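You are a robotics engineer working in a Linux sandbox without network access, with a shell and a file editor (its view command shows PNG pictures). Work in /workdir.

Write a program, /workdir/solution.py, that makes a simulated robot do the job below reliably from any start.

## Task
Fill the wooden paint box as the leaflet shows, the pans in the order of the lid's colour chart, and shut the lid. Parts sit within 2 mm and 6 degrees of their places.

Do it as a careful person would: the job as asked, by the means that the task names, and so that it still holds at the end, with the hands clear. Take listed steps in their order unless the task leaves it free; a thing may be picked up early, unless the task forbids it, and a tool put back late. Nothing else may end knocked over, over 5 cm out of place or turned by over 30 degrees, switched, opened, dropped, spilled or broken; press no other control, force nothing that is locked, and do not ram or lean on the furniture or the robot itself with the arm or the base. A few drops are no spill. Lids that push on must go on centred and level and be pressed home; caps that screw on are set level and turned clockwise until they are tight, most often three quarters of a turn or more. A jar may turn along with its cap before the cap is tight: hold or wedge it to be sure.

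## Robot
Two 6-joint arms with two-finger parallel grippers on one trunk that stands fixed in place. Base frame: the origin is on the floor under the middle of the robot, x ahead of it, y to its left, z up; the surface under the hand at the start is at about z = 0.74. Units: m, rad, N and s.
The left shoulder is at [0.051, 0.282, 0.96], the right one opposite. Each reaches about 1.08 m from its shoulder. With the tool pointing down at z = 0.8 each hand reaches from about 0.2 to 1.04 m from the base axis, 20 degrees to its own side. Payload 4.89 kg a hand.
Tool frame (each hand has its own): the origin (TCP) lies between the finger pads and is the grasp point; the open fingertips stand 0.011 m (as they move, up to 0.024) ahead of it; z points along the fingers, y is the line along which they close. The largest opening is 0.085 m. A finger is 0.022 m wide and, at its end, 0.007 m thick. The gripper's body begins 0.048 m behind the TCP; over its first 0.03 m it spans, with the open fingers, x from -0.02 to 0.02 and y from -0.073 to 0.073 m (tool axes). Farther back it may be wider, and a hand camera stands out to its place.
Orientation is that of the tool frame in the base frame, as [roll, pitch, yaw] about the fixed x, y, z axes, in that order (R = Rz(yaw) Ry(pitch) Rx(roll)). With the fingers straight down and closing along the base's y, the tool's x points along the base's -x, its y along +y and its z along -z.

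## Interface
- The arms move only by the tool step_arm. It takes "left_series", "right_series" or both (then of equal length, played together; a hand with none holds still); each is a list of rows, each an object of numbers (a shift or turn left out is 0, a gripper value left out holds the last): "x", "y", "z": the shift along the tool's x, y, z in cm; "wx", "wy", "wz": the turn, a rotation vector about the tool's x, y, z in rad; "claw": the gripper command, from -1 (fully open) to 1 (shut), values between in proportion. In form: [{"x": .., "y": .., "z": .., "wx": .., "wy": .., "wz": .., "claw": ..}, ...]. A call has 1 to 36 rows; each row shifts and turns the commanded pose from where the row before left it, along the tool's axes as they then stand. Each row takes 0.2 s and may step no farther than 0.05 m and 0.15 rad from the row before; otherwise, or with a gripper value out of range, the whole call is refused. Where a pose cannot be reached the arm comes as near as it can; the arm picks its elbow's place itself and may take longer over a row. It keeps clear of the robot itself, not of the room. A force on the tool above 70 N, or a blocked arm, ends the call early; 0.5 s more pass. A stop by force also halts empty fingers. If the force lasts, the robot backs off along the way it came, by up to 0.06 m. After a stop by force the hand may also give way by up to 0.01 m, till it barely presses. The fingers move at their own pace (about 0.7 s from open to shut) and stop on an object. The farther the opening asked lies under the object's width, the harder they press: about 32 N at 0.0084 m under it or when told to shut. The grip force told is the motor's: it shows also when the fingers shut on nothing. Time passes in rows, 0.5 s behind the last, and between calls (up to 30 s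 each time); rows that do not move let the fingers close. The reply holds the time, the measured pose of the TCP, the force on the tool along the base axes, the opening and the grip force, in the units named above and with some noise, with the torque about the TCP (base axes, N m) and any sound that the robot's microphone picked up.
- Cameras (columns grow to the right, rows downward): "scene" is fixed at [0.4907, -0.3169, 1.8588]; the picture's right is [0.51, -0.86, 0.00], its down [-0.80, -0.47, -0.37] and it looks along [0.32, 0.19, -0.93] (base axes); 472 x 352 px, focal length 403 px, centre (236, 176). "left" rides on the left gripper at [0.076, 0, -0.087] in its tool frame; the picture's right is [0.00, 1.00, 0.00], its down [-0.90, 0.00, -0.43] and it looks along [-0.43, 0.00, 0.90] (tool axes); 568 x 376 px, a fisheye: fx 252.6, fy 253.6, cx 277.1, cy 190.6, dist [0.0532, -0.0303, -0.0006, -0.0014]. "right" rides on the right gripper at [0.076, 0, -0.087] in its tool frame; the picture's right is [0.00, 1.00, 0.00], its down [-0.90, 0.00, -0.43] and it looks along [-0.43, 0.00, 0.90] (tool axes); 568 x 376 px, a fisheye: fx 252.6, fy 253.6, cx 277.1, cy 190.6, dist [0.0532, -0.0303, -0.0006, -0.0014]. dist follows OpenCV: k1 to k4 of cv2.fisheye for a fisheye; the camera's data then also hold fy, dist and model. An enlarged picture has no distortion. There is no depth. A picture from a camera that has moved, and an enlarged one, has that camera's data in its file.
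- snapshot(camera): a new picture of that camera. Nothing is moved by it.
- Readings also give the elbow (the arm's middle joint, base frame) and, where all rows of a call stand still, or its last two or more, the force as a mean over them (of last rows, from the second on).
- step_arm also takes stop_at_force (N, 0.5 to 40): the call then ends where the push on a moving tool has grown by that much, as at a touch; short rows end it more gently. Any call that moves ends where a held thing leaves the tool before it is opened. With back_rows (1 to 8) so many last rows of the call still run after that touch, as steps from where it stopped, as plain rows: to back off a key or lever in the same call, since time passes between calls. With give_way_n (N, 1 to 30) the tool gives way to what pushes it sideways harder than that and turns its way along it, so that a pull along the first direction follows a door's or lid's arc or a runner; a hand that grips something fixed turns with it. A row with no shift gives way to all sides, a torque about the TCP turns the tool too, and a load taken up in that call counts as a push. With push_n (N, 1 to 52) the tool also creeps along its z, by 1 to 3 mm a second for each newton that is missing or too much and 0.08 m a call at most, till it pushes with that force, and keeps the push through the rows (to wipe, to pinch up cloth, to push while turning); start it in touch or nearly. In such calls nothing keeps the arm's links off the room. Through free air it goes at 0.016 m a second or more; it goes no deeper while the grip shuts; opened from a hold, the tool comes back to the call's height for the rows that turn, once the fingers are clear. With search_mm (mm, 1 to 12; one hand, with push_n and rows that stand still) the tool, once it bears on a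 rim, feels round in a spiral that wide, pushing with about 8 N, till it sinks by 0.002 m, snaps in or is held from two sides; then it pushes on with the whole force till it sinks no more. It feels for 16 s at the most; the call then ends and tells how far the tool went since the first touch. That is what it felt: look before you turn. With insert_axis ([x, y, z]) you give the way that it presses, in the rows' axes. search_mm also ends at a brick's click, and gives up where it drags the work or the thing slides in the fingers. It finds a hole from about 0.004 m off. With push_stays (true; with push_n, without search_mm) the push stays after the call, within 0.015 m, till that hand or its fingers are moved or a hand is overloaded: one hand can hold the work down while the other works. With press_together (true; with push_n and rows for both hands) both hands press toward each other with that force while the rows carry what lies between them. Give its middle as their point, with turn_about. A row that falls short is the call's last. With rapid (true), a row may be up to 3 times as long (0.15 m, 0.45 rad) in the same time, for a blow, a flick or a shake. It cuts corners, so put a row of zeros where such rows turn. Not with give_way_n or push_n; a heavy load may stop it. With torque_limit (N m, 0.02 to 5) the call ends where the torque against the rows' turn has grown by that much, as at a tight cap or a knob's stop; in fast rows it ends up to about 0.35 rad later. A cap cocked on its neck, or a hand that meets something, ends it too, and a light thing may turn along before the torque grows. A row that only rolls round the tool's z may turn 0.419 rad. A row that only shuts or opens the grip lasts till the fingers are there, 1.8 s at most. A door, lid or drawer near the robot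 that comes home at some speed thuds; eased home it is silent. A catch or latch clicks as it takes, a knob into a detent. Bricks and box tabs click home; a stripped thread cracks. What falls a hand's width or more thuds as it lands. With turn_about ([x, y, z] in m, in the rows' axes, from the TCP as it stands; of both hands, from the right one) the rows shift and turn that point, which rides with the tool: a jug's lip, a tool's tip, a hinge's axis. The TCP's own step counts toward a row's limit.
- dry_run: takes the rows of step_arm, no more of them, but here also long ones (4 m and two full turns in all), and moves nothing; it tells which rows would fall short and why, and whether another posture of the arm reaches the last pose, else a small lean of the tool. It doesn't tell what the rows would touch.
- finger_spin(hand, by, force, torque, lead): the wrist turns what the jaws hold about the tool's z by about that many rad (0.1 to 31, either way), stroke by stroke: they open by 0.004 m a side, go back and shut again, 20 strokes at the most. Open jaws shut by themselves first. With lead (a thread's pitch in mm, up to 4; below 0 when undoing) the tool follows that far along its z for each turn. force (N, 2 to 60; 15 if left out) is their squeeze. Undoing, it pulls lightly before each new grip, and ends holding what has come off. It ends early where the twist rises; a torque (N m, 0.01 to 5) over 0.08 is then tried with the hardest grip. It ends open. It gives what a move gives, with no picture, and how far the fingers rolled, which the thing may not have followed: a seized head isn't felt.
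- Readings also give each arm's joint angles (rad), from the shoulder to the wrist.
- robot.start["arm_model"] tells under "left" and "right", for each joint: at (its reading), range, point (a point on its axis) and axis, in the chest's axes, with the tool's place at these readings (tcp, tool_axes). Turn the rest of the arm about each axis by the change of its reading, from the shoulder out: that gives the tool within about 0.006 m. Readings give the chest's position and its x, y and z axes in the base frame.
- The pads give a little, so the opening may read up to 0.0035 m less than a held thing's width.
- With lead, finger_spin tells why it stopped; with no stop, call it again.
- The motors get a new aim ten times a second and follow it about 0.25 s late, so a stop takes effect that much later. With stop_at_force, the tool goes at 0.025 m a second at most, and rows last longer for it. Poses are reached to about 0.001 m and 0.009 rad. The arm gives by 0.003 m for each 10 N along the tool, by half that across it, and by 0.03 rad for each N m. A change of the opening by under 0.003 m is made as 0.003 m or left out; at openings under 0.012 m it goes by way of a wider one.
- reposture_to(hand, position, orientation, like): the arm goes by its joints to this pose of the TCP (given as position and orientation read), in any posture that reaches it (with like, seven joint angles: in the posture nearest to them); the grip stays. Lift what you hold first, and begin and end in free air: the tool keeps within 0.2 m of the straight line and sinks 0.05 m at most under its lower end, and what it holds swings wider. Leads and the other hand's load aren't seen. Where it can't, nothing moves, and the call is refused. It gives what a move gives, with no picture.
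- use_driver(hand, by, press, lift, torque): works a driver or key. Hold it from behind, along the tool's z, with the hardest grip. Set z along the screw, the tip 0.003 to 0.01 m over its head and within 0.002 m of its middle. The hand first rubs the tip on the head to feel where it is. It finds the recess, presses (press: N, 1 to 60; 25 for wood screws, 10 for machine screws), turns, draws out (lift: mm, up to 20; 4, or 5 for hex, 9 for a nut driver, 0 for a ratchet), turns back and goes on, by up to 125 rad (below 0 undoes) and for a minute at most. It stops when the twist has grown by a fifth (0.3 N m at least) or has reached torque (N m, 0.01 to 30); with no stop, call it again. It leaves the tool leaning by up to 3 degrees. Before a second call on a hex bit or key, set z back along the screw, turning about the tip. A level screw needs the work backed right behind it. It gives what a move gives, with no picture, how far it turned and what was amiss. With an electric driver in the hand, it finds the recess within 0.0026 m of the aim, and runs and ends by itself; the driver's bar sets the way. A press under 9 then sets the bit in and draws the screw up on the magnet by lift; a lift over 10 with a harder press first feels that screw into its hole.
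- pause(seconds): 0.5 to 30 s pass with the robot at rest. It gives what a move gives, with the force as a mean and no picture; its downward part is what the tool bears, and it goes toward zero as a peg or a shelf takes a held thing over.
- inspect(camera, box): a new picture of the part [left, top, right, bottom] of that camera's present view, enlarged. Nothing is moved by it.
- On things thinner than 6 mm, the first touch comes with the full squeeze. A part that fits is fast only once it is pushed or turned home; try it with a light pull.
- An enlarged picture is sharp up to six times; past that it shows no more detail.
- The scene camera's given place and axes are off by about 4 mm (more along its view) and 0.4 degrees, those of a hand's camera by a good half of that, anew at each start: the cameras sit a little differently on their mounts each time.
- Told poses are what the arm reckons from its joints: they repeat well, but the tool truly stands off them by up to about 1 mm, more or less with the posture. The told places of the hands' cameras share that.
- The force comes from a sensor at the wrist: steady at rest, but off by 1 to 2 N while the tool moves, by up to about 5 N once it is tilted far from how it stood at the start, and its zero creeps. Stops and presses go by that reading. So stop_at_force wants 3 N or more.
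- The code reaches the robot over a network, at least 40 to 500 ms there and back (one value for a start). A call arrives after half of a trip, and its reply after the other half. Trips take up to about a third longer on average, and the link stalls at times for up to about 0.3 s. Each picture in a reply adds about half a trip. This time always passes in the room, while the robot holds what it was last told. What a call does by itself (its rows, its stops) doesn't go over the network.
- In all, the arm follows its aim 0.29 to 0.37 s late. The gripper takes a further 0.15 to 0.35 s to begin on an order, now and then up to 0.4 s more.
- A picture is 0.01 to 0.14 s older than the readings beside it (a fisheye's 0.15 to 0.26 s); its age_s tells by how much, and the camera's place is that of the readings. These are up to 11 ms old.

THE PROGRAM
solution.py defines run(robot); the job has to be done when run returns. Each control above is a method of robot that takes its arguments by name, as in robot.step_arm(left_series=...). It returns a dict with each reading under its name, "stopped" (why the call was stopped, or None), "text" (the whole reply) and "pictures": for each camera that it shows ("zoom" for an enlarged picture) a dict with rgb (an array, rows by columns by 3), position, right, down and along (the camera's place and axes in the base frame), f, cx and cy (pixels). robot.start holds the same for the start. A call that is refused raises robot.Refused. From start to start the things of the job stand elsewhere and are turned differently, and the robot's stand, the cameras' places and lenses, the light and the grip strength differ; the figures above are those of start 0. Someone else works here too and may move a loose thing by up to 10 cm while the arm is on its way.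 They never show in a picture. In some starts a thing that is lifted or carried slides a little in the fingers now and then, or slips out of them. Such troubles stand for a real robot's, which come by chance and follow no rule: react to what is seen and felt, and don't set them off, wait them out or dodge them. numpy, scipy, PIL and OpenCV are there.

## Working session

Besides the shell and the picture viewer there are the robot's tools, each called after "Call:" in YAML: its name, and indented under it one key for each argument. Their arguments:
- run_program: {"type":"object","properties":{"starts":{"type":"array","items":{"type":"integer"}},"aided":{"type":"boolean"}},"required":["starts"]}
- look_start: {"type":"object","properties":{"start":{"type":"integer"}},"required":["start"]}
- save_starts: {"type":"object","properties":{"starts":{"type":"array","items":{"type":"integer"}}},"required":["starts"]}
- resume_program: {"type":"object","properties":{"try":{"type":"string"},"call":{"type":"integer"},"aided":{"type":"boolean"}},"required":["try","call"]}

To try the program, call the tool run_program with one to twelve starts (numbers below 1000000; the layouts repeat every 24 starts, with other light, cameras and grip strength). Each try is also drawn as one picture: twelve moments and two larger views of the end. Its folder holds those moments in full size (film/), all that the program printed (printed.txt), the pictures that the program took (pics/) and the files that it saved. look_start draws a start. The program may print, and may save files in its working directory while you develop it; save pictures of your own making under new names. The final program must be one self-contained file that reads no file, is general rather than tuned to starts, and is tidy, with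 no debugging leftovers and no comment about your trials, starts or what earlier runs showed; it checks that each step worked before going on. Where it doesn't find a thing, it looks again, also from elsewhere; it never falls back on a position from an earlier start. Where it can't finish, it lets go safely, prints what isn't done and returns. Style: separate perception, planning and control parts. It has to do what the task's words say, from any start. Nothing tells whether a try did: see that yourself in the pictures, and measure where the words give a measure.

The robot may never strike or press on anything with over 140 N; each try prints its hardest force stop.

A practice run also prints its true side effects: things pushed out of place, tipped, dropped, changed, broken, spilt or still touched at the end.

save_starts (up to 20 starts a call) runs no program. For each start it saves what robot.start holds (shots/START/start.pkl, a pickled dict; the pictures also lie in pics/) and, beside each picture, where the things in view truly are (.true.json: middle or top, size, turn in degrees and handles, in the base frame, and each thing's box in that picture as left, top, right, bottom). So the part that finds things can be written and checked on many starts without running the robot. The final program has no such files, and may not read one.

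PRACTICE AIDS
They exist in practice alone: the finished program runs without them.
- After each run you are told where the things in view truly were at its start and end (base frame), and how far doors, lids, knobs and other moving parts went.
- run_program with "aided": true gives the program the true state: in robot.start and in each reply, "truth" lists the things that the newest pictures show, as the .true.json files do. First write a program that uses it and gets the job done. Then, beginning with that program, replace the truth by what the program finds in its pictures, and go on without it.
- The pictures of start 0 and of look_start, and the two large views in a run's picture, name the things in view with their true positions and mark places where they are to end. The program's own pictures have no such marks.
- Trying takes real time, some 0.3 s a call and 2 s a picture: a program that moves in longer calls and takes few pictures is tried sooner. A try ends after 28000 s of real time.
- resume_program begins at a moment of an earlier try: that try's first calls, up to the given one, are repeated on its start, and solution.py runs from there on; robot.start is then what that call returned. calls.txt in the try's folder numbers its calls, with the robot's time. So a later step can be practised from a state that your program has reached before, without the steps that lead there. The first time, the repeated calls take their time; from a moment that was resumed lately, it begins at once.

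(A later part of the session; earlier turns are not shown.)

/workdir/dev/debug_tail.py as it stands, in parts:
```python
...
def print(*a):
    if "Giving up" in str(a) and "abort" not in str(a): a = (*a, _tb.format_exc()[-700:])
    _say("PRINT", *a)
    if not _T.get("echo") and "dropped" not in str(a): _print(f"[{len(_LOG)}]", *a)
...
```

Call:
run_program:
  starts: [3012,3013,3014,3015,3016,3017,3018,3019,3020,3021,3022,3023]

```text
start 3012: the program ran to its end; ended at 656 s after 304 calls; force stops 0; side effects: none; picture: runs/035_start3012/film.png
truly, at the start (base frame, m): wooden paint box middle [0.784, -0.016, 0.751], turned -88.0 degrees; large green pan middle [0.578, 0.062, 0.748], turned 97.0 degrees; large blue pan middle [0.851, 0.161, 0.748], turned 74.0 degrees; large yellow pan middle [0.753, 0.301, 0.748], turned 55.0 degrees; large black pan middle [0.621, 0.289, 0.748], turned -132.0 degrees; large pink pan middle [0.826, 0.327, 0.748], turned -30.0 degrees; large brown pan middle [0.696, -0.174, 0.748], turned 0.0 degrees; large teal pan middle [0.602, -0.259, 0.748], turned -149.0 degrees; large orange pan middle [0.654, 0.086, 0.748], turned 119.0 degrees; large purple pan middle [0.565, -0.101, 0.748], turned 78.0 degrees; steel water cup middle [0.721, -0.438, 0.751], turned 26.0 degrees; white wax block middle [0.888, 0.265, 0.747], turned -62.0 degrees; travel brush middle [0.84, -0.299, 0.747], turned 147.0 degrees; paint box lid middle [0.928, -0.012, 0.824], turned to 125.0 degrees (shut 0.0, open 125.0)
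truly, at the end (base frame, m): wooden paint box middle [0.783, -0.017, 0.751], turned -88.0 degrees; large green pan middle [0.768, 0.013, 0.763], turned 91.0 degrees; large red pan middle [0.831, 0.015, 0.763], turned 92.0 degrees; large blue pan middle [0.767, 0.075, 0.763], turned -88.0 degrees; large yellow pan middle [0.829, 0.077, 0.763], turned -89.0 degrees; large black pan middle [0.77, -0.049, 0.763], turned 92.0 degrees; large pink pan middle [0.832, -0.016, 0.763], turned -88.0 degrees; large brown pan middle [0.769, -0.018, 0.763], turned 91.0 degrees; large teal pan middle [0.768, 0.044, 0.763], turned -89.0 degrees; large orange pan middle [0.83, 0.046, 0.763], turned 92.0 degrees; large purple pan middle [0.832, -0.047, 0.763], turned 92.0 degrees; steel water cup middle [0.832, -0.098, 0.761], turned 58.0 degrees; white wax block middle [0.772, -0.1, 0.764], turned -88.0 degrees; travel brush middle [0.72, -0.018, 0.765], turned 157.0 degrees
truly, parts that move: paint box lid turns from 0 (shut) to 125 (open) degrees: 125 at the start, -0 to 125 on the way, -0 at the end
Trying again: no hand gets at the red pan.
The box is filled and shut.

start 3013: the program ran to its end; ended at 613 s after 299 calls; force stops 0; side effects: none; picture: runs/035_start3013/film.png
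truly, at the start (base frame, m): wooden paint box middle [0.715, -0.064, 0.751], turned -21.0 degrees; large green pan middle [0.67, 0.273, 0.748], turned -131.0 degrees; large red pan middle [0.733, 0.243, 0.748], turned 69.0 degrees; large blue pan middle [0.732, 0.126, 0.748], turned -40.0 degrees; large yellow pan middle [0.949, 0.044, 0.748], turned 156.0 degrees; large black pan middle [0.546, 0.138, 0.748], turned 162.0 degrees; large pink pan middle [0.821, 0.183, 0.748], turned -122.0 degrees; large brown pan middle [0.895, -0.306, 0.748], turned 90.0 degrees; large teal pan middle [0.472, -0.189, 0.748], turned -177.0 degrees; large orange pan middle [0.777, -0.24, 0.748], turned 71.0 degrees; large purple pan middle [0.753, -0.406, 0.748], turned -74.0 degrees; steel water cup middle [0.679, -0.388, 0.751], turned 45.0 degrees; white wax block middle [0.812, 0.28, 0.747], turned 40.0 degrees; travel brush middle [0.837, -0.33, 0.747], turned 161.0 degrees; paint box lid middle [0.767, 0.07, 0.824], turned to 125.0 degrees (shut 0.0, open 125.0)
truly, at the end (base frame, m): wooden paint box middle [0.711, -0.065, 0.751], turned -21.0 degrees; large green pan middle [0.678, -0.068, 0.763], turned 159.0 degrees; large red pan middle [0.701, -0.01, 0.763], turned 159.0 degrees; large blue pan middle [0.62, -0.046, 0.763], turned -21.0 degrees; large yellow pan middle [0.643, 0.012, 0.763], turned 159.0 degrees; large black pan middle [0.736, -0.09, 0.763], turned 159.0 degrees; large pink pan middle [0.729, -0.021, 0.763], turned -21.0 degrees; large brown pan middle [0.707, -0.078, 0.763], turned 159.0 degrees; large teal pan middle [0.649, -0.057, 0.763], turned 159.0 degrees; large orange pan middle [0.672, 0.001, 0.763], turned 159.0 degrees; large purple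 pan middle [0.758, -0.031, 0.763], turned -21.0 degrees; steel water cup middle [0.805, -0.052, 0.761], turned 114.0 degrees; white wax block middle [0.784, -0.108, 0.764], turned -21.0 degrees; travel brush middle [0.689, -0.123, 0.765], turned -135.0 degrees
truly, parts that move: paint box lid turns from 0 (shut) to 125 (open) degrees: 125 at the start, -0 to 125 on the way, -0 at the end
Trying again: the orange pan isn't where it was.
The box is filled and shut.

start 3014: the program ran to its end; ended at 661 s after 304 calls; force stops 0; side effects: none; picture: runs/035_start3014/film.png
truly, at the start (base frame, m): wooden paint box middle [0.92, -0.113, 0.751], turned 12.0 degrees; large green pan middle [0.728, 0.015, 0.748], turned 152.0 degrees; large red pan middle [0.816, 0.148, 0.748], turned -1.0 degrees; large blue pan middle [0.936, 0.031, 0.748], turned 115.0 degrees; large yellow pan middle [0.849, 0.051, 0.748], turned -132.0 degrees; large black pan middle [0.733, 0.123, 0.748], turned 60.0 degrees; large pink pan middle [0.57, -0.02, 0.748], turned -89.0 degrees; large brown pan middle [0.632, -0.156, 0.748], turned -61.0 degrees; large teal pan middle [0.721, -0.311, 0.748], turned -56.0 degrees; large orange pan middle [0.734, -0.2, 0.748], turned -14.0 degrees; large purple pan middle [0.577, -0.406, 0.748], turned -15.0 degrees; steel water cup middle [0.686, -0.498, 0.751], turned 17.0 degrees; white wax block middle [0.759, 0.184, 0.747], turned -175.0 degrees; travel brush middle [0.794, -0.363, 0.747], turned 139.0 degrees; paint box lid middle [0.89, 0.028, 0.824], turned to 125.0 degrees (shut 0.0, open 125.0)
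truly, at the end (base frame, m): wooden paint box middle [0.92, -0.113, 0.751], turned 12.0 degrees; large green pan middle [0.894, -0.133, 0.763], turned 12.0 degrees; large red pan middle [0.881, -0.073, 0.763], turned 12.0 degrees; large blue pan middle [0.833, -0.146, 0.763], turned 12.0 degrees; large yellow pan middle [0.82, -0.085, 0.763], turned -168.0 degrees; large black pan middle [0.954, -0.12, 0.763], turned 12.0 degrees; large pink pan middle [0.911, -0.066, 0.763], turned -167.0 degrees; large brown pan middle [0.924, -0.127, 0.763], turned 12.0 degrees; large teal pan middle [0.864, -0.139, 0.763], turned 13.0 degrees; large orange pan middle [0.851, -0.078, 0.763], turned 12.0 degrees; large purple pan middle [0.941, -0.06, 0.763], turned 12.0 degrees; steel water cup middle [0.992, -0.051, 0.761], turned 59.0 degrees; white wax block middle [1.004, -0.109, 0.764], turned -168.0 degrees; travel brush middle [0.933, -0.174, 0.765], turned -103.0 degrees
truly, parts that move: paint box lid turns from 0 (shut) to 125 (open) degrees: 125 at the start, -0 to 125 on the way, -0 at the end
Trying again: the yellow pan isn't where it was.
Trying again: a part slipped out of the fingers.
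The box is filled and shut.

start 3015: the program ran to its end; ended at 659 s after 300 calls; force stops 0; side effects: none; picture: runs/035_start3015/film.png
truly, at the start (base frame, m): wooden paint box middle [0.699, -0.112, 0.751], turned 13.0 degrees; large green pan middle [0.986, -0.008, 0.748], turned 137.0 degrees; large red pan middle [0.909, -0.085, 0.748], turned -54.0 degrees; large blue pan middle [0.909, 0.09, 0.748], turned 86.0 degrees; large yellow pan middle [0.604, 0.156, 0.748], turned 103.0 degrees; large black pan middle [0.75, 0.041, 0.748], turned -40.0 degrees; large pink pan middle [0.781, 0.139, 0.748], turned -49.0 degrees; large brown pan middle [0.793, -0.411, 0.748], turned -20.0 degrees; large teal pan middle [0.88, -0.574, 0.748], turned -109.0 degrees; large orange pan middle [0.601, -0.428, 0.748], turned -94.0 degrees; large purple pan middle [0.854, -0.287, 0.748], turned -116.0 degrees; steel water cup middle [0.76, -0.304, 0.751], turned 171.0 degrees; white wax block middle [0.594, 0.076, 0.747], turned -51.0 degrees; travel brush middle [0.843, -0.416, 0.747], turned 152.0 degrees; paint box lid middle [0.667, 0.029, 0.824], turned to 125.0 degrees (shut 0.0, open 125.0)
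truly, at the end (base frame, m): wooden paint box middle [0.694, -0.114, 0.751], turned 12.0 degrees; large green pan middle [0.668, -0.135, 0.763], turned -168.0 degrees; large red pan middle [0.655, -0.074, 0.763], turned 12.0 degrees; large blue pan middle [0.607, -0.148, 0.763], turned -167.0 degrees; large yellow pan middle [0.594, -0.087, 0.763], turned -168.0 degrees; large black pan middle [0.729, -0.121, 0.763], turned 12.0 degrees; large pink pan middle [0.685, -0.067, 0.763], turned -168.0 degrees; large brown pan middle [0.698, -0.128, 0.763], turned 12.0 degrees; large teal pan middle [0.638, -0.141, 0.763], turned 12.0 degrees; large orange pan middle [0.624, -0.081, 0.763], turned 12.0 degrees; large purple pan middle [0.715, -0.061, 0.763], turned -168.0 degrees; steel water cup middle [0.766, -0.052, 0.761], turned -102.0 degrees; white wax block middle [0.778, -0.11, 0.764], turned 12.0 degrees; travel brush middle [0.707, -0.175, 0.765], turned -102.0 degrees
truly, parts that move: paint box lid turns from 0 (shut) to 125 (open) degrees: 125 at the start, -0 to 125 on the way, -0 at the end
The box is filled and shut.

start 3016: the program ran to its end; ended at 491 s after 250 calls; force stops 0; side effects: none; picture: runs/035_start3016/film.png
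truly, at the start (base frame, m): wooden paint box middle [0.915, 0.128, 0.751], turned -1.0 degrees; large green pan middle [0.735, 0.36, 0.748], turned -63.0 degrees; large red pan middle [0.488, 0.237, 0.748], turned -21.0 degrees; large blue pan middle [0.726, 0.157, 0.748], turned -104.0 degrees; large yellow pan middle [0.746, -0.04, 0.748], turned 92.0 degrees; large black pan middle [0.74, 0.435, 0.748], turned -132.0 degrees; large pink pan middle [0.747, 0.063, 0.748], turned -69.0 degrees; large brown pan middle [0.768, -0.103, 0.748], turned -166.0 degrees; large teal pan middle [0.619, 0.059, 0.748], turned -148.0 degrees; large orange pan middle [0.76, -0.26, 0.748], turned -65.0 degrees; large purple pan middle [0.689, -0.137, 0.748], turned 169.0 degrees; steel water cup middle [0.588, -0.131, 0.751], turned -94.0 degrees; white wax block middle [0.68, 0.291, 0.747], turned 125.0 degrees; travel brush middle [0.849, -0.12, 0.747], turned 151.0 degrees
truly, at the end (base frame, m): wooden paint box middle [0.913, 0.128, 0.751], turned -1.0 degrees; large green pan middle [0.883, 0.114, 0.763], turned -1.0 degrees; large red pan middle [0.884, 0.176, 0.763], turned -1.0 degrees; large blue pan middle [0.82, 0.115, 0.763], turned 179.0 degrees; large yellow pan middle [0.821, 0.177, 0.763], turned 179.0 degrees; large black pan middle [0.945, 0.113, 0.763], turned 179.0 degrees; large pink pan middle [0.915, 0.175, 0.763], turned -1.0 degrees; large brown pan middle [0.914, 0.114, 0.763], turned 179.0 degrees; large teal pan middle [0.852, 0.115, 0.763], turned 179.0 degrees; large orange pan middle [0.853, 0.177, 0.763], turned -1.0 degrees; white wax block middle [0.995, 0.112, 0.764], turned 179.0 degrees; travel brush middle [0.912, 0.067, 0.765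], turned -116.0 degrees
truly, parts that move: paint box lid turns from 0 (shut) to 125 (open) degrees: 125 at the start, -0 to 125 on the way, -0 at the end
The box is filled and shut.

start 3017: the program ran to its end; ended at 510 s after 248 calls; force stops 0; side effects: none; picture: runs/035_start3017/film.png
truly, at the start (base frame, m): wooden paint box middle [0.872, -0.135, 0.751], turned 15.0 degrees; large green pan middle [0.748, 0.251, 0.748], turned 40.0 degrees; large red pan middle [0.534, 0.004, 0.748], turned -25.0 degrees; large blue pan middle [0.62, 0.12, 0.748], turned 37.0 degrees; large yellow pan middle [0.685, 0.243, 0.748], turned -47.0 degrees; large black pan middle [0.608, 0.043, 0.748], turned 10.0 degrees; large pink pan middle [0.826, 0.19, 0.748], turned -14.0 degrees; large brown pan middle [0.697, 0.027, 0.748], turned -174.0 degrees; large teal pan middle [0.767, -0.359, 0.748], turned -167.0 degrees; large orange pan middle [0.696, -0.371, 0.748], turned -48.0 degrees; large purple pan middle [0.731, -0.289, 0.748], turned 165.0 degrees; steel water cup middle [0.691, -0.213, 0.751], turned 171.0 degrees; white wax block middle [0.58, -0.133, 0.747], turned -5.0 degrees; travel brush middle [0.827, -0.401, 0.747], turned 143.0 degrees; paint box lid middle [0.835, 0.005, 0.824], turned to 125.0 degrees (shut 0.0, open 125.0)
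truly, at the end (base frame, m): wooden paint box middle [0.872, -0.135, 0.751], turned 15.0 degrees; large green pan middle [0.847, -0.156, 0.763], turned 15.0 degrees; large red pan middle [0.831, -0.097, 0.763], turned 15.0 degrees; large blue pan middle [0.787, -0.172, 0.763], turned 15.0 degrees; large yellow pan middle [0.771, -0.113, 0.763], turned 15.0 degrees; large black pan middle [0.907, -0.14, 0.763], turned 15.0 degrees; large pink pan middle [0.861, -0.089, 0.763], turned 15.0 degrees; large brown pan middle [0.877, -0.148, 0.763], turned -165.0 degrees; large teal pan middle [0.817, -0.165, 0.763], turned -165.0 degrees; large orange pan middle [0.801, -0.105, 0.763], turned 15.0 degrees; large purple pan middle [0.89, -0.081, 0.763], turned -165.0 degrees; steel water cup middle [0.94, -0.069, 0.761], turned -144.0 degrees; white wax block middle [0.955, -0.127, 0.764], turned 15.0 degrees; travel brush middle [0.889, -0.195, 0.765], turned -100.0 degrees
truly, parts that move: paint box lid turns from 0 (shut) to 125 (open) degrees: 125 at the start, -0 to 125 on the way, -0 at the end
The box is filled and shut.

start 3018: the program ran to its end; ended at 674 s after 320 calls; force stops 0; side effects: none; picture: runs/035_start3018/film.png
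truly, at the start (base frame, m): wooden paint box middle [0.795, 0.032, 0.751], turned -7.0 degrees; large green pan middle [0.584, 0.076, 0.748], turned -10.0 degrees; large red pan middle [0.761, 0.202, 0.748], turned 129.0 degrees; large blue pan middle [1.004, 0.222, 0.748], turned -40.0 degrees; large yellow pan middle [0.693, 0.28, 0.748], turned -167.0 degrees; large black pan middle [0.92, 0.24, 0.748], turned 49.0 degrees; large pink pan middle [0.761, 0.277, 0.748], turned -140.0 degrees; large brown pan middle [0.613, -0.148, 0.748], turned -155.0 degrees; large teal pan middle [0.588, -0.033, 0.748], turned 139.0 degrees; large orange pan middle [0.725, -0.298, 0.748], turned 102.0 degrees; large purple pan middle [0.627, -0.251, 0.748], turned 169.0 degrees; steel water cup middle [0.887, -0.309, 0.751], turned 78.0 degrees; white wax block middle [0.879, 0.171, 0.747], turned -113.0 degrees; travel brush middle [0.771, -0.166, 0.747], turned 131.0 degrees; paint box lid middle [0.813, 0.176, 0.824], turned to 125.0 degrees (shut 0.0, open 125.0)
truly, at the end (base frame, m): wooden paint box middle [0.795, 0.032, 0.751], turned -7.0 degrees; large green pan middle [0.763, 0.022, 0.763], turned -8.0 degrees; large red pan middle [0.771, 0.084, 0.763], turned 173.0 degrees; large blue pan middle [0.701, 0.03, 0.763], turned -7.0 degrees; large brown pan middle [0.794, 0.019, 0.763], turned 172.0 degrees; large teal pan middle [0.732, 0.026, 0.763], turned 173.0 degrees; large orange pan middle [0.74, 0.087, 0.763], turned 173.0 degrees; travel brush middle [0.787, -0.029, 0.765], turned -121.0 degrees
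truly, parts that move: paint box lid turns from 0 (shut) to 125 (open) degrees: 125 at the start, -0 to 125 on the way, -0 at the end
Trying again: a part slipped out of the fingers.
The box is filled and shut.

start 3019: the program ran to its end; ended at 545 s after 294 calls; force stops 0; side effects: none; picture: runs/035_start3019/film.png
truly, at the start (base frame, m): wooden paint box middle [0.707, -0.227, 0.751], turned -168.0 degrees; large green pan middle [0.578, -0.065, 0.748], turned 76.0 degrees; large red pan middle [0.922, 0.069, 0.748], turned 34.0 degrees; large blue pan middle [0.691, 0.148, 0.748], turned -37.0 degrees; large yellow pan middle [0.91, 0.007, 0.748], turned 139.0 degrees; large black pan middle [0.842, 0.004, 0.748], turned 125.0 degrees; large pink pan middle [0.881, 0.198, 0.748], turned 55.0 degrees; large brown pan middle [1.001, -0.289, 0.748], turned 45.0 degrees; large orange pan middle [0.73, -0.018, 0.748], turned 48.0 degrees; large purple pan middle [0.881, -0.103, 0.748], turned 108.0 degrees; steel water cup middle [0.892, -0.25, 0.751], turned 83.0 degrees; white wax block middle [0.791, -0.067, 0.747], turned -102.0 degrees; travel brush middle [0.925, -0.434, 0.747], turned 179.0 degrees; paint box lid middle [0.737, -0.369, 0.824], turned to 125.0 degrees (shut 0.0, open 125.0)
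truly, at the end (base frame, m): wooden paint box middle [0.706, -0.232, 0.751], turned -165.0 degrees; large green pan middle [0.732, -0.21, 0.763], turned 15.0 degrees; large red pan middle [0.748, -0.27, 0.763], turned 15.0 degrees; large blue pan middle [0.792, -0.195, 0.763], turned 15.0 degrees; large yellow pan middle [0.808, -0.254, 0.763], turned -165.0 degrees; large black pan middle [0.672, -0.227, 0.763], turned -165.0 degrees; large pink pan middle [0.718, -0.278, 0.763], turned 15.0 degrees; large brown pan middle [0.702, -0.219, 0.763], turned 15.0 degrees; large teal pan middle [0.762, -0.202, 0.763], turned -165.0 degrees; large orange pan middle [0.778, -0.262, 0.763], turned 15.0 degrees; large purple pan middle [0.688, -0.287, 0.763], turned -165.0 degrees; steel water cup middle [0.638, -0.298, 0.761], turned 22.0 degrees; white wax block middle [0.622, -0.24, 0.764], turned -165.0 degrees; travel brush middle [0.69, -0.172, 0.765], turned 80.0 degrees; paint box lid middle [0.706, -0.232, 0.775], turned to -0.0 degrees (shut 0.0, open 125.0)
truly, parts that move: paint box lid turns from 0 (shut) to 125 (open) degrees: 125 at the start, -0 to 125 on the way, -0 at the end
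Trying again: the purple pan isn't where it was.
Trying again: a part slipped out of the fingers.
The box is filled and shut.

start 3020: the program ran to its end; ended at 477 s after 267 calls; force stops 0; side effects: none; picture: runs/035_start3020/film.png
truly, at the start (base frame, m): wooden paint box middle [0.81, -0.02, 0.751], turned -90.0 degrees; large green pan middle [0.653, 0.152, 0.748], turned -115.0 degrees; large red pan middle [0.842, 0.3, 0.748], turned 81.0 degrees; large blue pan middle [0.651, 0.017, 0.748], turned 174.0 degrees; large yellow pan middle [0.766, 0.141, 0.748], turned 173.0 degrees; large black pan middle [0.62, -0.119, 0.748], turned -124.0 degrees; large pink pan middle [0.874, 0.224, 0.748], turned 163.0 degrees; large brown pan middle [0.687, -0.275, 0.748], turned 89.0 degrees; large teal pan middle [0.757, -0.276, 0.748], turned 5.0 degrees; large orange pan middle [0.826, -0.299, 0.748], turned 85.0 degrees; large purple pan middle [0.931, -0.263, 0.748], turned -6.0 degrees; steel water cup middle [0.699, -0.184, 0.751], turned -148.0 degrees; white wax block middle [0.845, 0.156, 0.747], turned -120.0 degrees; travel brush middle [0.877, -0.255, 0.747], turned 158.0 degrees
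truly, at the end (base frame, m): wooden paint box middle [0.81, -0.02, 0.751], turned -90.0 degrees; large green pan middle [0.796, 0.01, 0.763], turned -90.0 degrees; large red pan middle [0.858, 0.01, 0.763], turned -90.0 degrees; large blue pan middle [0.796, 0.072, 0.763], turned 90.0 degrees; large yellow pan middle [0.858, 0.073, 0.763], turned 90.0 degrees; large black pan middle [0.796, -0.052, 0.763], turned -90.0 degrees; large pink pan middle [0.858, -0.02, 0.763], turned 90.0 degrees; large teal pan middle [0.796, 0.041, 0.763], turned 90.0 degrees; large orange pan middle [0.858, 0.042, 0.763], turned 90.0 degrees; large purple pan middle [0.858, -0.051, 0.763], turned 90.0 degrees; steel water cup middle [0.856, -0.103, 0.761], turned -148.0 degrees; white wax block middle [0.796, -0.103, 0.764], turned 90.0 degrees; travel brush middle [0.748, -0.02, 0.765], turned 155.0 degrees
truly, parts that move: paint box lid turns from 0 (shut) to 125 (open) degrees: 125 at the start, -0 to 125 on the way, -0 at the end
The box is filled and shut.

start 3021: the program ran to its end; ended at 674 s after 314 calls; force stops 0; side effects: none; picture: runs/035_start3021/film.png
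truly, at the start (base frame, m): wooden paint box middle [0.811, -0.052, 0.751], turned 87.0 degrees; large green pan middle [0.655, -0.044, 0.748], turned -13.0 degrees; large red pan middle [0.865, 0.175, 0.748], turned 88.0 degrees; large blue pan middle [0.682, 0.083, 0.748], turned 2.0 degrees; large yellow pan middle [0.688, 0.192, 0.748], turned -151.0 degrees; large black pan middle [0.7, 0.283, 0.748], turned -118.0 degrees; large pink pan middle [0.805, 0.215, 0.748], turned -43.0 degrees; large brown pan middle [0.879, -0.231, 0.748], turned -100.0 degrees; large teal pan middle [0.57, -0.344, 0.748], turned -112.0 degrees; large orange pan middle [0.791, -0.464, 0.748], turned 80.0 degrees; large purple pan middle [0.631, -0.314, 0.748], turned 122.0 degrees; steel water cup middle [0.582, -0.164, 0.751], turned 149.0 degrees; white wax block middle [0.571, 0.163, 0.747], turned -128.0 degrees; travel brush middle [0.797, -0.346, 0.747], turned 121.0 degrees; paint box lid middle [0.667, -0.045, 0.824], turned to 125.0 degrees (shut 0.0, open 125.0)
truly, at the end (base frame, m): wooden paint box middle [0.811, -0.052, 0.751], turned 87.0 degrees; large green pan middle [0.823, -0.083, 0.763], turned 87.0 degrees; large red pan middle [0.762, -0.08, 0.763], turned 87.0 degrees; large blue pan middle [0.821, -0.145, 0.763], turned 87.0 degrees; large yellow pan middle [0.759, -0.142, 0.763], turned -93.0 degrees; large black pan middle [0.827, -0.021, 0.763], turned 87.0 degrees; large pink pan middle [0.764, -0.049, 0.763], turned -93.0 degrees; large brown pan middle [0.825, -0.052, 0.763], turned -93.0 degrees; large teal pan middle [0.823, -0.114, 0.763], turned -93.0 degrees; large orange pan middle [0.76, -0.111, 0.763], turned -93.0 degrees; large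 purple pan middle [0.765, -0.018, 0.763], turned -93.0 degrees; steel water cup middle [0.77, 0.033, 0.761], turned -138.0 degrees; white wax block middle [0.829, 0.03, 0.764], turned -93.0 degrees; travel brush middle [0.873, -0.056, 0.765], turned -27.0 degrees
truly, parts that move: paint box lid turns from 0 (shut) to 125 (open) degrees: 125 at the start, -0 to 125 on the way, -0 at the end
Trying again: the green pan isn't where it was.
Trying again: the green pan isn't where it was.
The box is filled and shut.

start 3022: the program ran to its end; ended at 662 s after 320 calls; force stops 0; side effects: none; picture: runs/035_start3022/film.png
truly, at the start (base frame, m): wooden paint box middle [0.732, -0.038, 0.751], turned -16.0 degrees; large green pan middle [0.534, -0.133, 0.748], turned 104.0 degrees; large red pan middle [0.702, 0.172, 0.748], turned -35.0 degrees; large blue pan middle [0.916, 0.085, 0.748], turned 40.0 degrees; large yellow pan middle [0.871, 0.238, 0.748], turned -12.0 degrees; large pink pan middle [0.98, 0.127, 0.748], turned 61.0 degrees; large brown pan middle [0.764, -0.457, 0.748], turned -75.0 degrees; large teal pan middle [0.591, -0.326, 0.748], turned 50.0 degrees; large orange pan middle [0.635, -0.214, 0.748], turned -142.0 degrees; large purple pan middle [0.908, -0.031, 0.748], turned -57.0 degrees; steel water cup middle [0.721, -0.395, 0.751], turned -166.0 degrees; white wax block middle [0.816, -0.242, 0.747], turned -94.0 degrees; travel brush middle [0.718, -0.265, 0.747], turned 141.0 degrees; paint box lid middle [0.772, 0.101, 0.824], turned to 125.0 degrees (shut 0.0, open 125.0); paint box leaflet middle [1.056, -0.435, 0.873], turned -92.0 degrees
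truly, at the end (base frame, m): wooden paint box middle [0.732, -0.04, 0.751], turned -16.0 degrees; large green pan middle [0.699, -0.045, 0.763], turned 164.0 degrees; large red pan middle [0.716, 0.015, 0.763], turned -16.0 degrees; large blue pan middle [0.639, -0.028, 0.763], turned -17.0 degrees; large yellow pan middle [0.656, 0.032, 0.763], turned -16.0 degrees; large black pan middle [0.758, -0.062, 0.763], turned 164.0 degrees; large pink pan middle [0.746, 0.007, 0.763], turned -16.0 degrees; large brown pan middle [0.729, -0.053, 0.763], turned -16.0 degrees; large teal pan middle [0.669, -0.036, 0.763], turned -16.0 degrees; large orange pan middle [0.686, 0.023, 0.763], turned 164.0 degrees; large purple pan middle [0.775, -0.002, 0.763], turned 164.0 degrees; steel water cup middle [0.825, -0.018, 0.761], turned -93.0 degrees; white wax block middle [0.808, -0.075, 0.764], turned 164.0 degrees; travel brush middle [0.714, -0.099, 0.765], turned -130.0 degrees
truly, parts that move: paint box lid turns from 0 (shut) to 125 (open) degrees: 125 at the start, -0 to 125 on the way, -0 at the end
The box is filled and shut.

start 3023: the program ran to its end; ended at 618 s after 261 calls; force stops 0; side effects: none; picture: runs/035_start3023/film.png
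truly, at the start (base frame, m): wooden paint box middle [0.859, 0.105, 0.751], turned 22.0 degrees; large green pan middle [0.775, -0.131, 0.748], turned 34.0 degrees; large red pan middle [0.666, 0.308, 0.748], turned -156.0 degrees; large blue pan middle [0.918, 0.273, 0.748], turned -94.0 degrees; large yellow pan middle [0.813, 0.311, 0.748], turned 92.0 degrees; large black pan middle [0.563, 0.18, 0.748], turned -16.0 degrees; large pink pan middle [0.592, 0.329, 0.748], turned -140.0 degrees; large brown pan middle [0.693, -0.242, 0.748], turned -30.0 degrees; large teal pan middle [0.715, -0.128, 0.748], turned 81.0 degrees; large orange pan middle [0.826, -0.203, 0.748], turned 166.0 degrees; large purple pan middle [0.577, -0.209, 0.748], turned 152.0 degrees; steel water cup middle [0.778, -0.304, 0.751], turned -68.0 degrees; white wax block middle [0.65, 0.004, 0.747], turned 111.0 degrees; travel brush middle [0.933, -0.211, 0.747], turned 152.0 degrees; paint box lid middle [0.805, 0.239, 0.824], turned to 125.0 degrees (shut 0.0, open 125.0)
truly, at the end (base frame, m): wooden paint box middle [0.854, 0.105, 0.751], turned 21.0 degrees; large green pan middle [0.832, 0.081, 0.763], turned 21.0 degrees; large red pan middle [0.809, 0.138, 0.763], turned -159.0 degrees; large blue pan middle [0.774, 0.058, 0.763], turned 21.0 degrees; large yellow pan middle [0.752, 0.116, 0.763], turned -159.0 degrees; large black pan middle [0.889, 0.104, 0.763], turned 21.0 degrees; large pink pan middle [0.838, 0.15, 0.763], turned -159.0 degrees; large brown pan middle [0.861, 0.092, 0.763], turned 21.0 degrees; large teal pan middle [0.803, 0.07, 0.763], turned 22.0 degrees; large orange pan middle [0.78, 0.127, 0.763], turned -159.0 degrees; large purple pan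 middle [0.866, 0.161, 0.763], turned -159.0 degrees; white wax block middle [0.937, 0.122, 0.764], turned -159.0 degrees; travel brush middle [0.877, 0.048, 0.765], turned -93.0 degrees
truly, parts that move: paint box lid turns from 0 (shut) to 125 (open) degrees: 125 at the start, -0 to 125 on the way, -0 at the end
The box is filled and shut.
```

```bash
cd /workdir && export OMP_NUM_THREADS=1 OPENBLAS_NUM_THREADS=1 && python dev/verify.py 035; sed -n 28,60p runs/035_start3012/calls.txt | tr '\n' ';'
```

```text
035_start3012 brush (0.3 -1.0 0.0 | 0.0 0.0 -0.1) (0.4 -0.0 -0.0 | 0.0 -0.0 -0.6) | 12 others, max 0.8 mm 0.5 deg
035_start3013 brush (0.5 0.1 0.0 | -0.0 -0.0 -0.1) (-0.2 0.7 0.0 | 0.0 0.0 -0.4) | 12 others, max 0.7 mm 0.5 deg
035_start3014 brush (-6.3 -0.4 0.0 | -0.0 -0.0 -0.3) (0.1 -0.2 -0.0 | 0.0 -0.0 -0.3) | 12 others, max 0.6 mm 0.5 deg
035_start3015 brush (-0.1 -0.2 0.0 | 0.0 -0.0 -0.3) (-0.4 0.3 0.0 | 0.0 0.0 -0.4) | 12 others, max 0.9 mm 0.4 deg
035_start3016 brush (0.1 1.0 0.0 | 0.0 -0.0 -0.6) (-0.1 0.6 0.0 | -0.0 0.0 -0.1) | 12 others, max 0.7 mm 0.4 deg
035_start3017 brush (0.4 0.1 0.0 | -0.0 -0.0 -0.0) (0.5 0.6 0.0 | -0.0 -0.0 -0.2) | 12 others, max 0.9 mm 0.3 deg
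035_start3018 brush (0.6 0.2 0.0 | 0.0 -0.0 0.2) (0.4 0.6 -0.0 | 0.0 0.0 -0.0) | 12 others, max 0.6 mm 0.7 deg
035_start3019 brush (0.2 0.0 -0.0 | -0.0 -0.0 -0.1) (0.6 0.4 -0.0 | 0.0 -0.0 -0.4) | 12 others, max 0.9 mm 0.4 deg
035_start3020 brush (-0.0 -0.2 0.0 | 0.0 0.0 -0.4) (-0.1 0.4 -0.0 | 0.0 -0.0 -0.7) | 12 others, max 0.7 mm 0.3 deg
035_start3021 brush (-0.2 -0.3 -0.0 | -0.0 -0.0 0.4) (0.4 0.3 -0.0 | 0.0 -0.0 -0.1) | 12 others, max 1.4 mm 0.4 deg
/workdir/runs/035_start3022 none
035_start3023 brush (0.4 0.4 -0.0 | 0.0 0.0 0.2) (0.1 0.7 -0.0 | 0.0 -0.0 0.0) | 12 others, max 1.4 mm 0.7 deg
28 33.3 s snapshot;29 36.0 s step_arm;30 43.5 s inspect;31 63.8 s step_arm;32 63.9 s snapshot;33 75.3 s step_arm;34 76.2 s step_arm;35 76.3 s snapshot;36 92.2 s step_arm;37 98.1 s step_arm;38 98.2 s inspect;39 100.3 s step_arm;40 109.0 s step_arm;41 111.3 s step_arm;42 113.8 s pause;43 113.9 s snapshot;44 118.6 s step_arm;45 126.0 s step_arm;46 126.1 s inspect;47 126.5 s inspect;48 136.4 s step_arm;49 139.5 s step_arm;50 139.5 s inspect;51 140.0 s inspect;52 161.0 s step_arm;53 163.3 s step_arm;54 165.4 s step_arm;55 168.0 s step_arm;56 172.3 s step_arm;57 174.2 s step_arm;58 176.6 s step_arm;59 176.6 s snapshot;60 188.5 s step_arm;
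```

View /tmp/final.png

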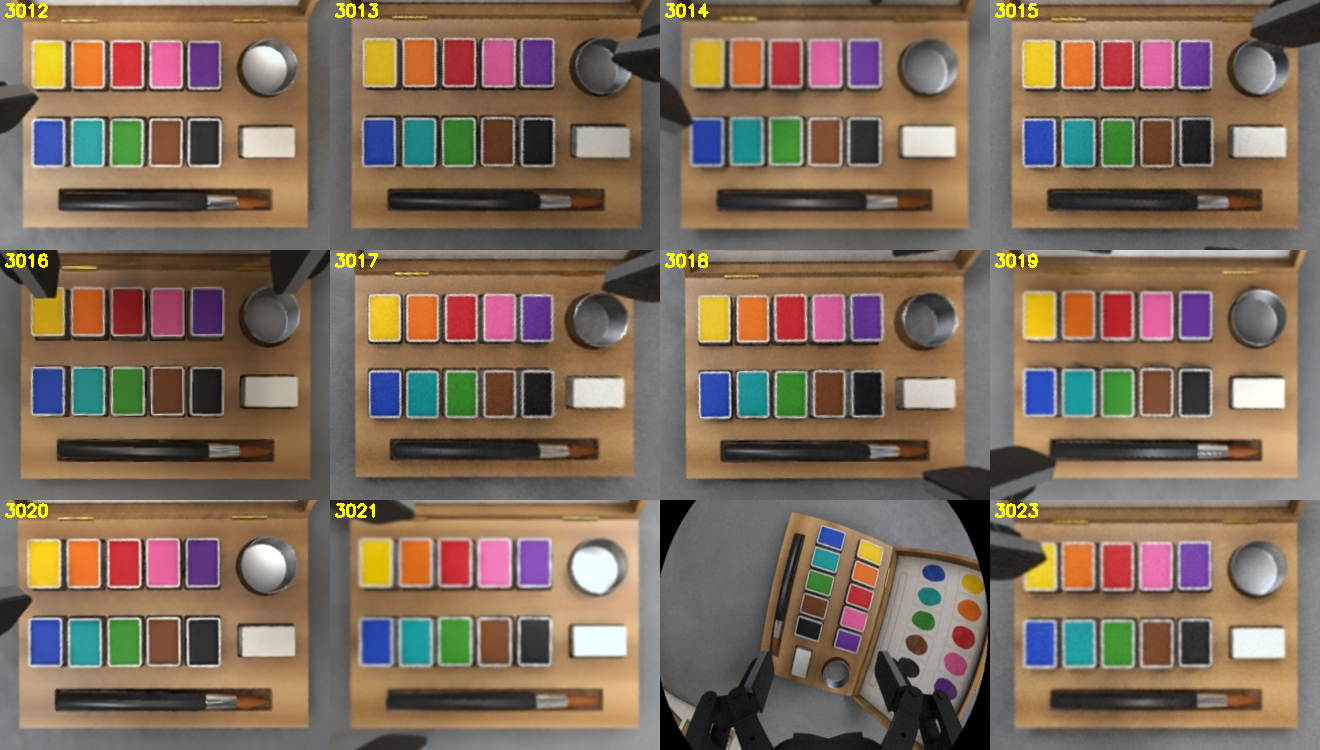

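```bash
cd /workdir && cat > /tmp/t.py <<'E'
import numpy as np
W=[(-92+31*i,y) for y in(48,-14) for i in range(5)]+[(83,-14),(83,46),(0,-62)]
D={3022:((732,-40),[(656,32),(686,23),(716,15),(746,7),(775,-2),(639,-28),(669,-36),(699,-45),(729,-53),(758,-62),(808,-75),(825,-18),(714,-99)],-16),
3014:((920,-113),[(820,-85),(851,-78),(881,-73),(911,-66),(941,-60),(833,-146),(864,-139),(894,-133),(924,-127),(954,-120),(1004,-109),(992,-51),(933,-174)],12)}
for k,(b,P,yaw) in D.items():
    p=(np.array(P)-b)@[1,1j];w=np.array(W)@[1,1j];a=np.angle((p*w.conj()).sum())
    print(k,'box yaw %.2f (told %d)'%(np.degrees(a),yaw),np.abs(p*np.exp(-1j*a)-w).round(1))
E
python /tmp/t.py
```

```text
3022 box yaw -15.83 (told -16) [0.9 0.4 0.7 1.1 1.  0.8 1.  0.4 0.8 1.  1.1 0.7 1.3]
3014 box yaw 11.96 (told 12) [0.1 0.9 0.8 0.2 0.7 0.3 0.8 0.5 0.5 0.2 0.5 0.4 0.4]
```

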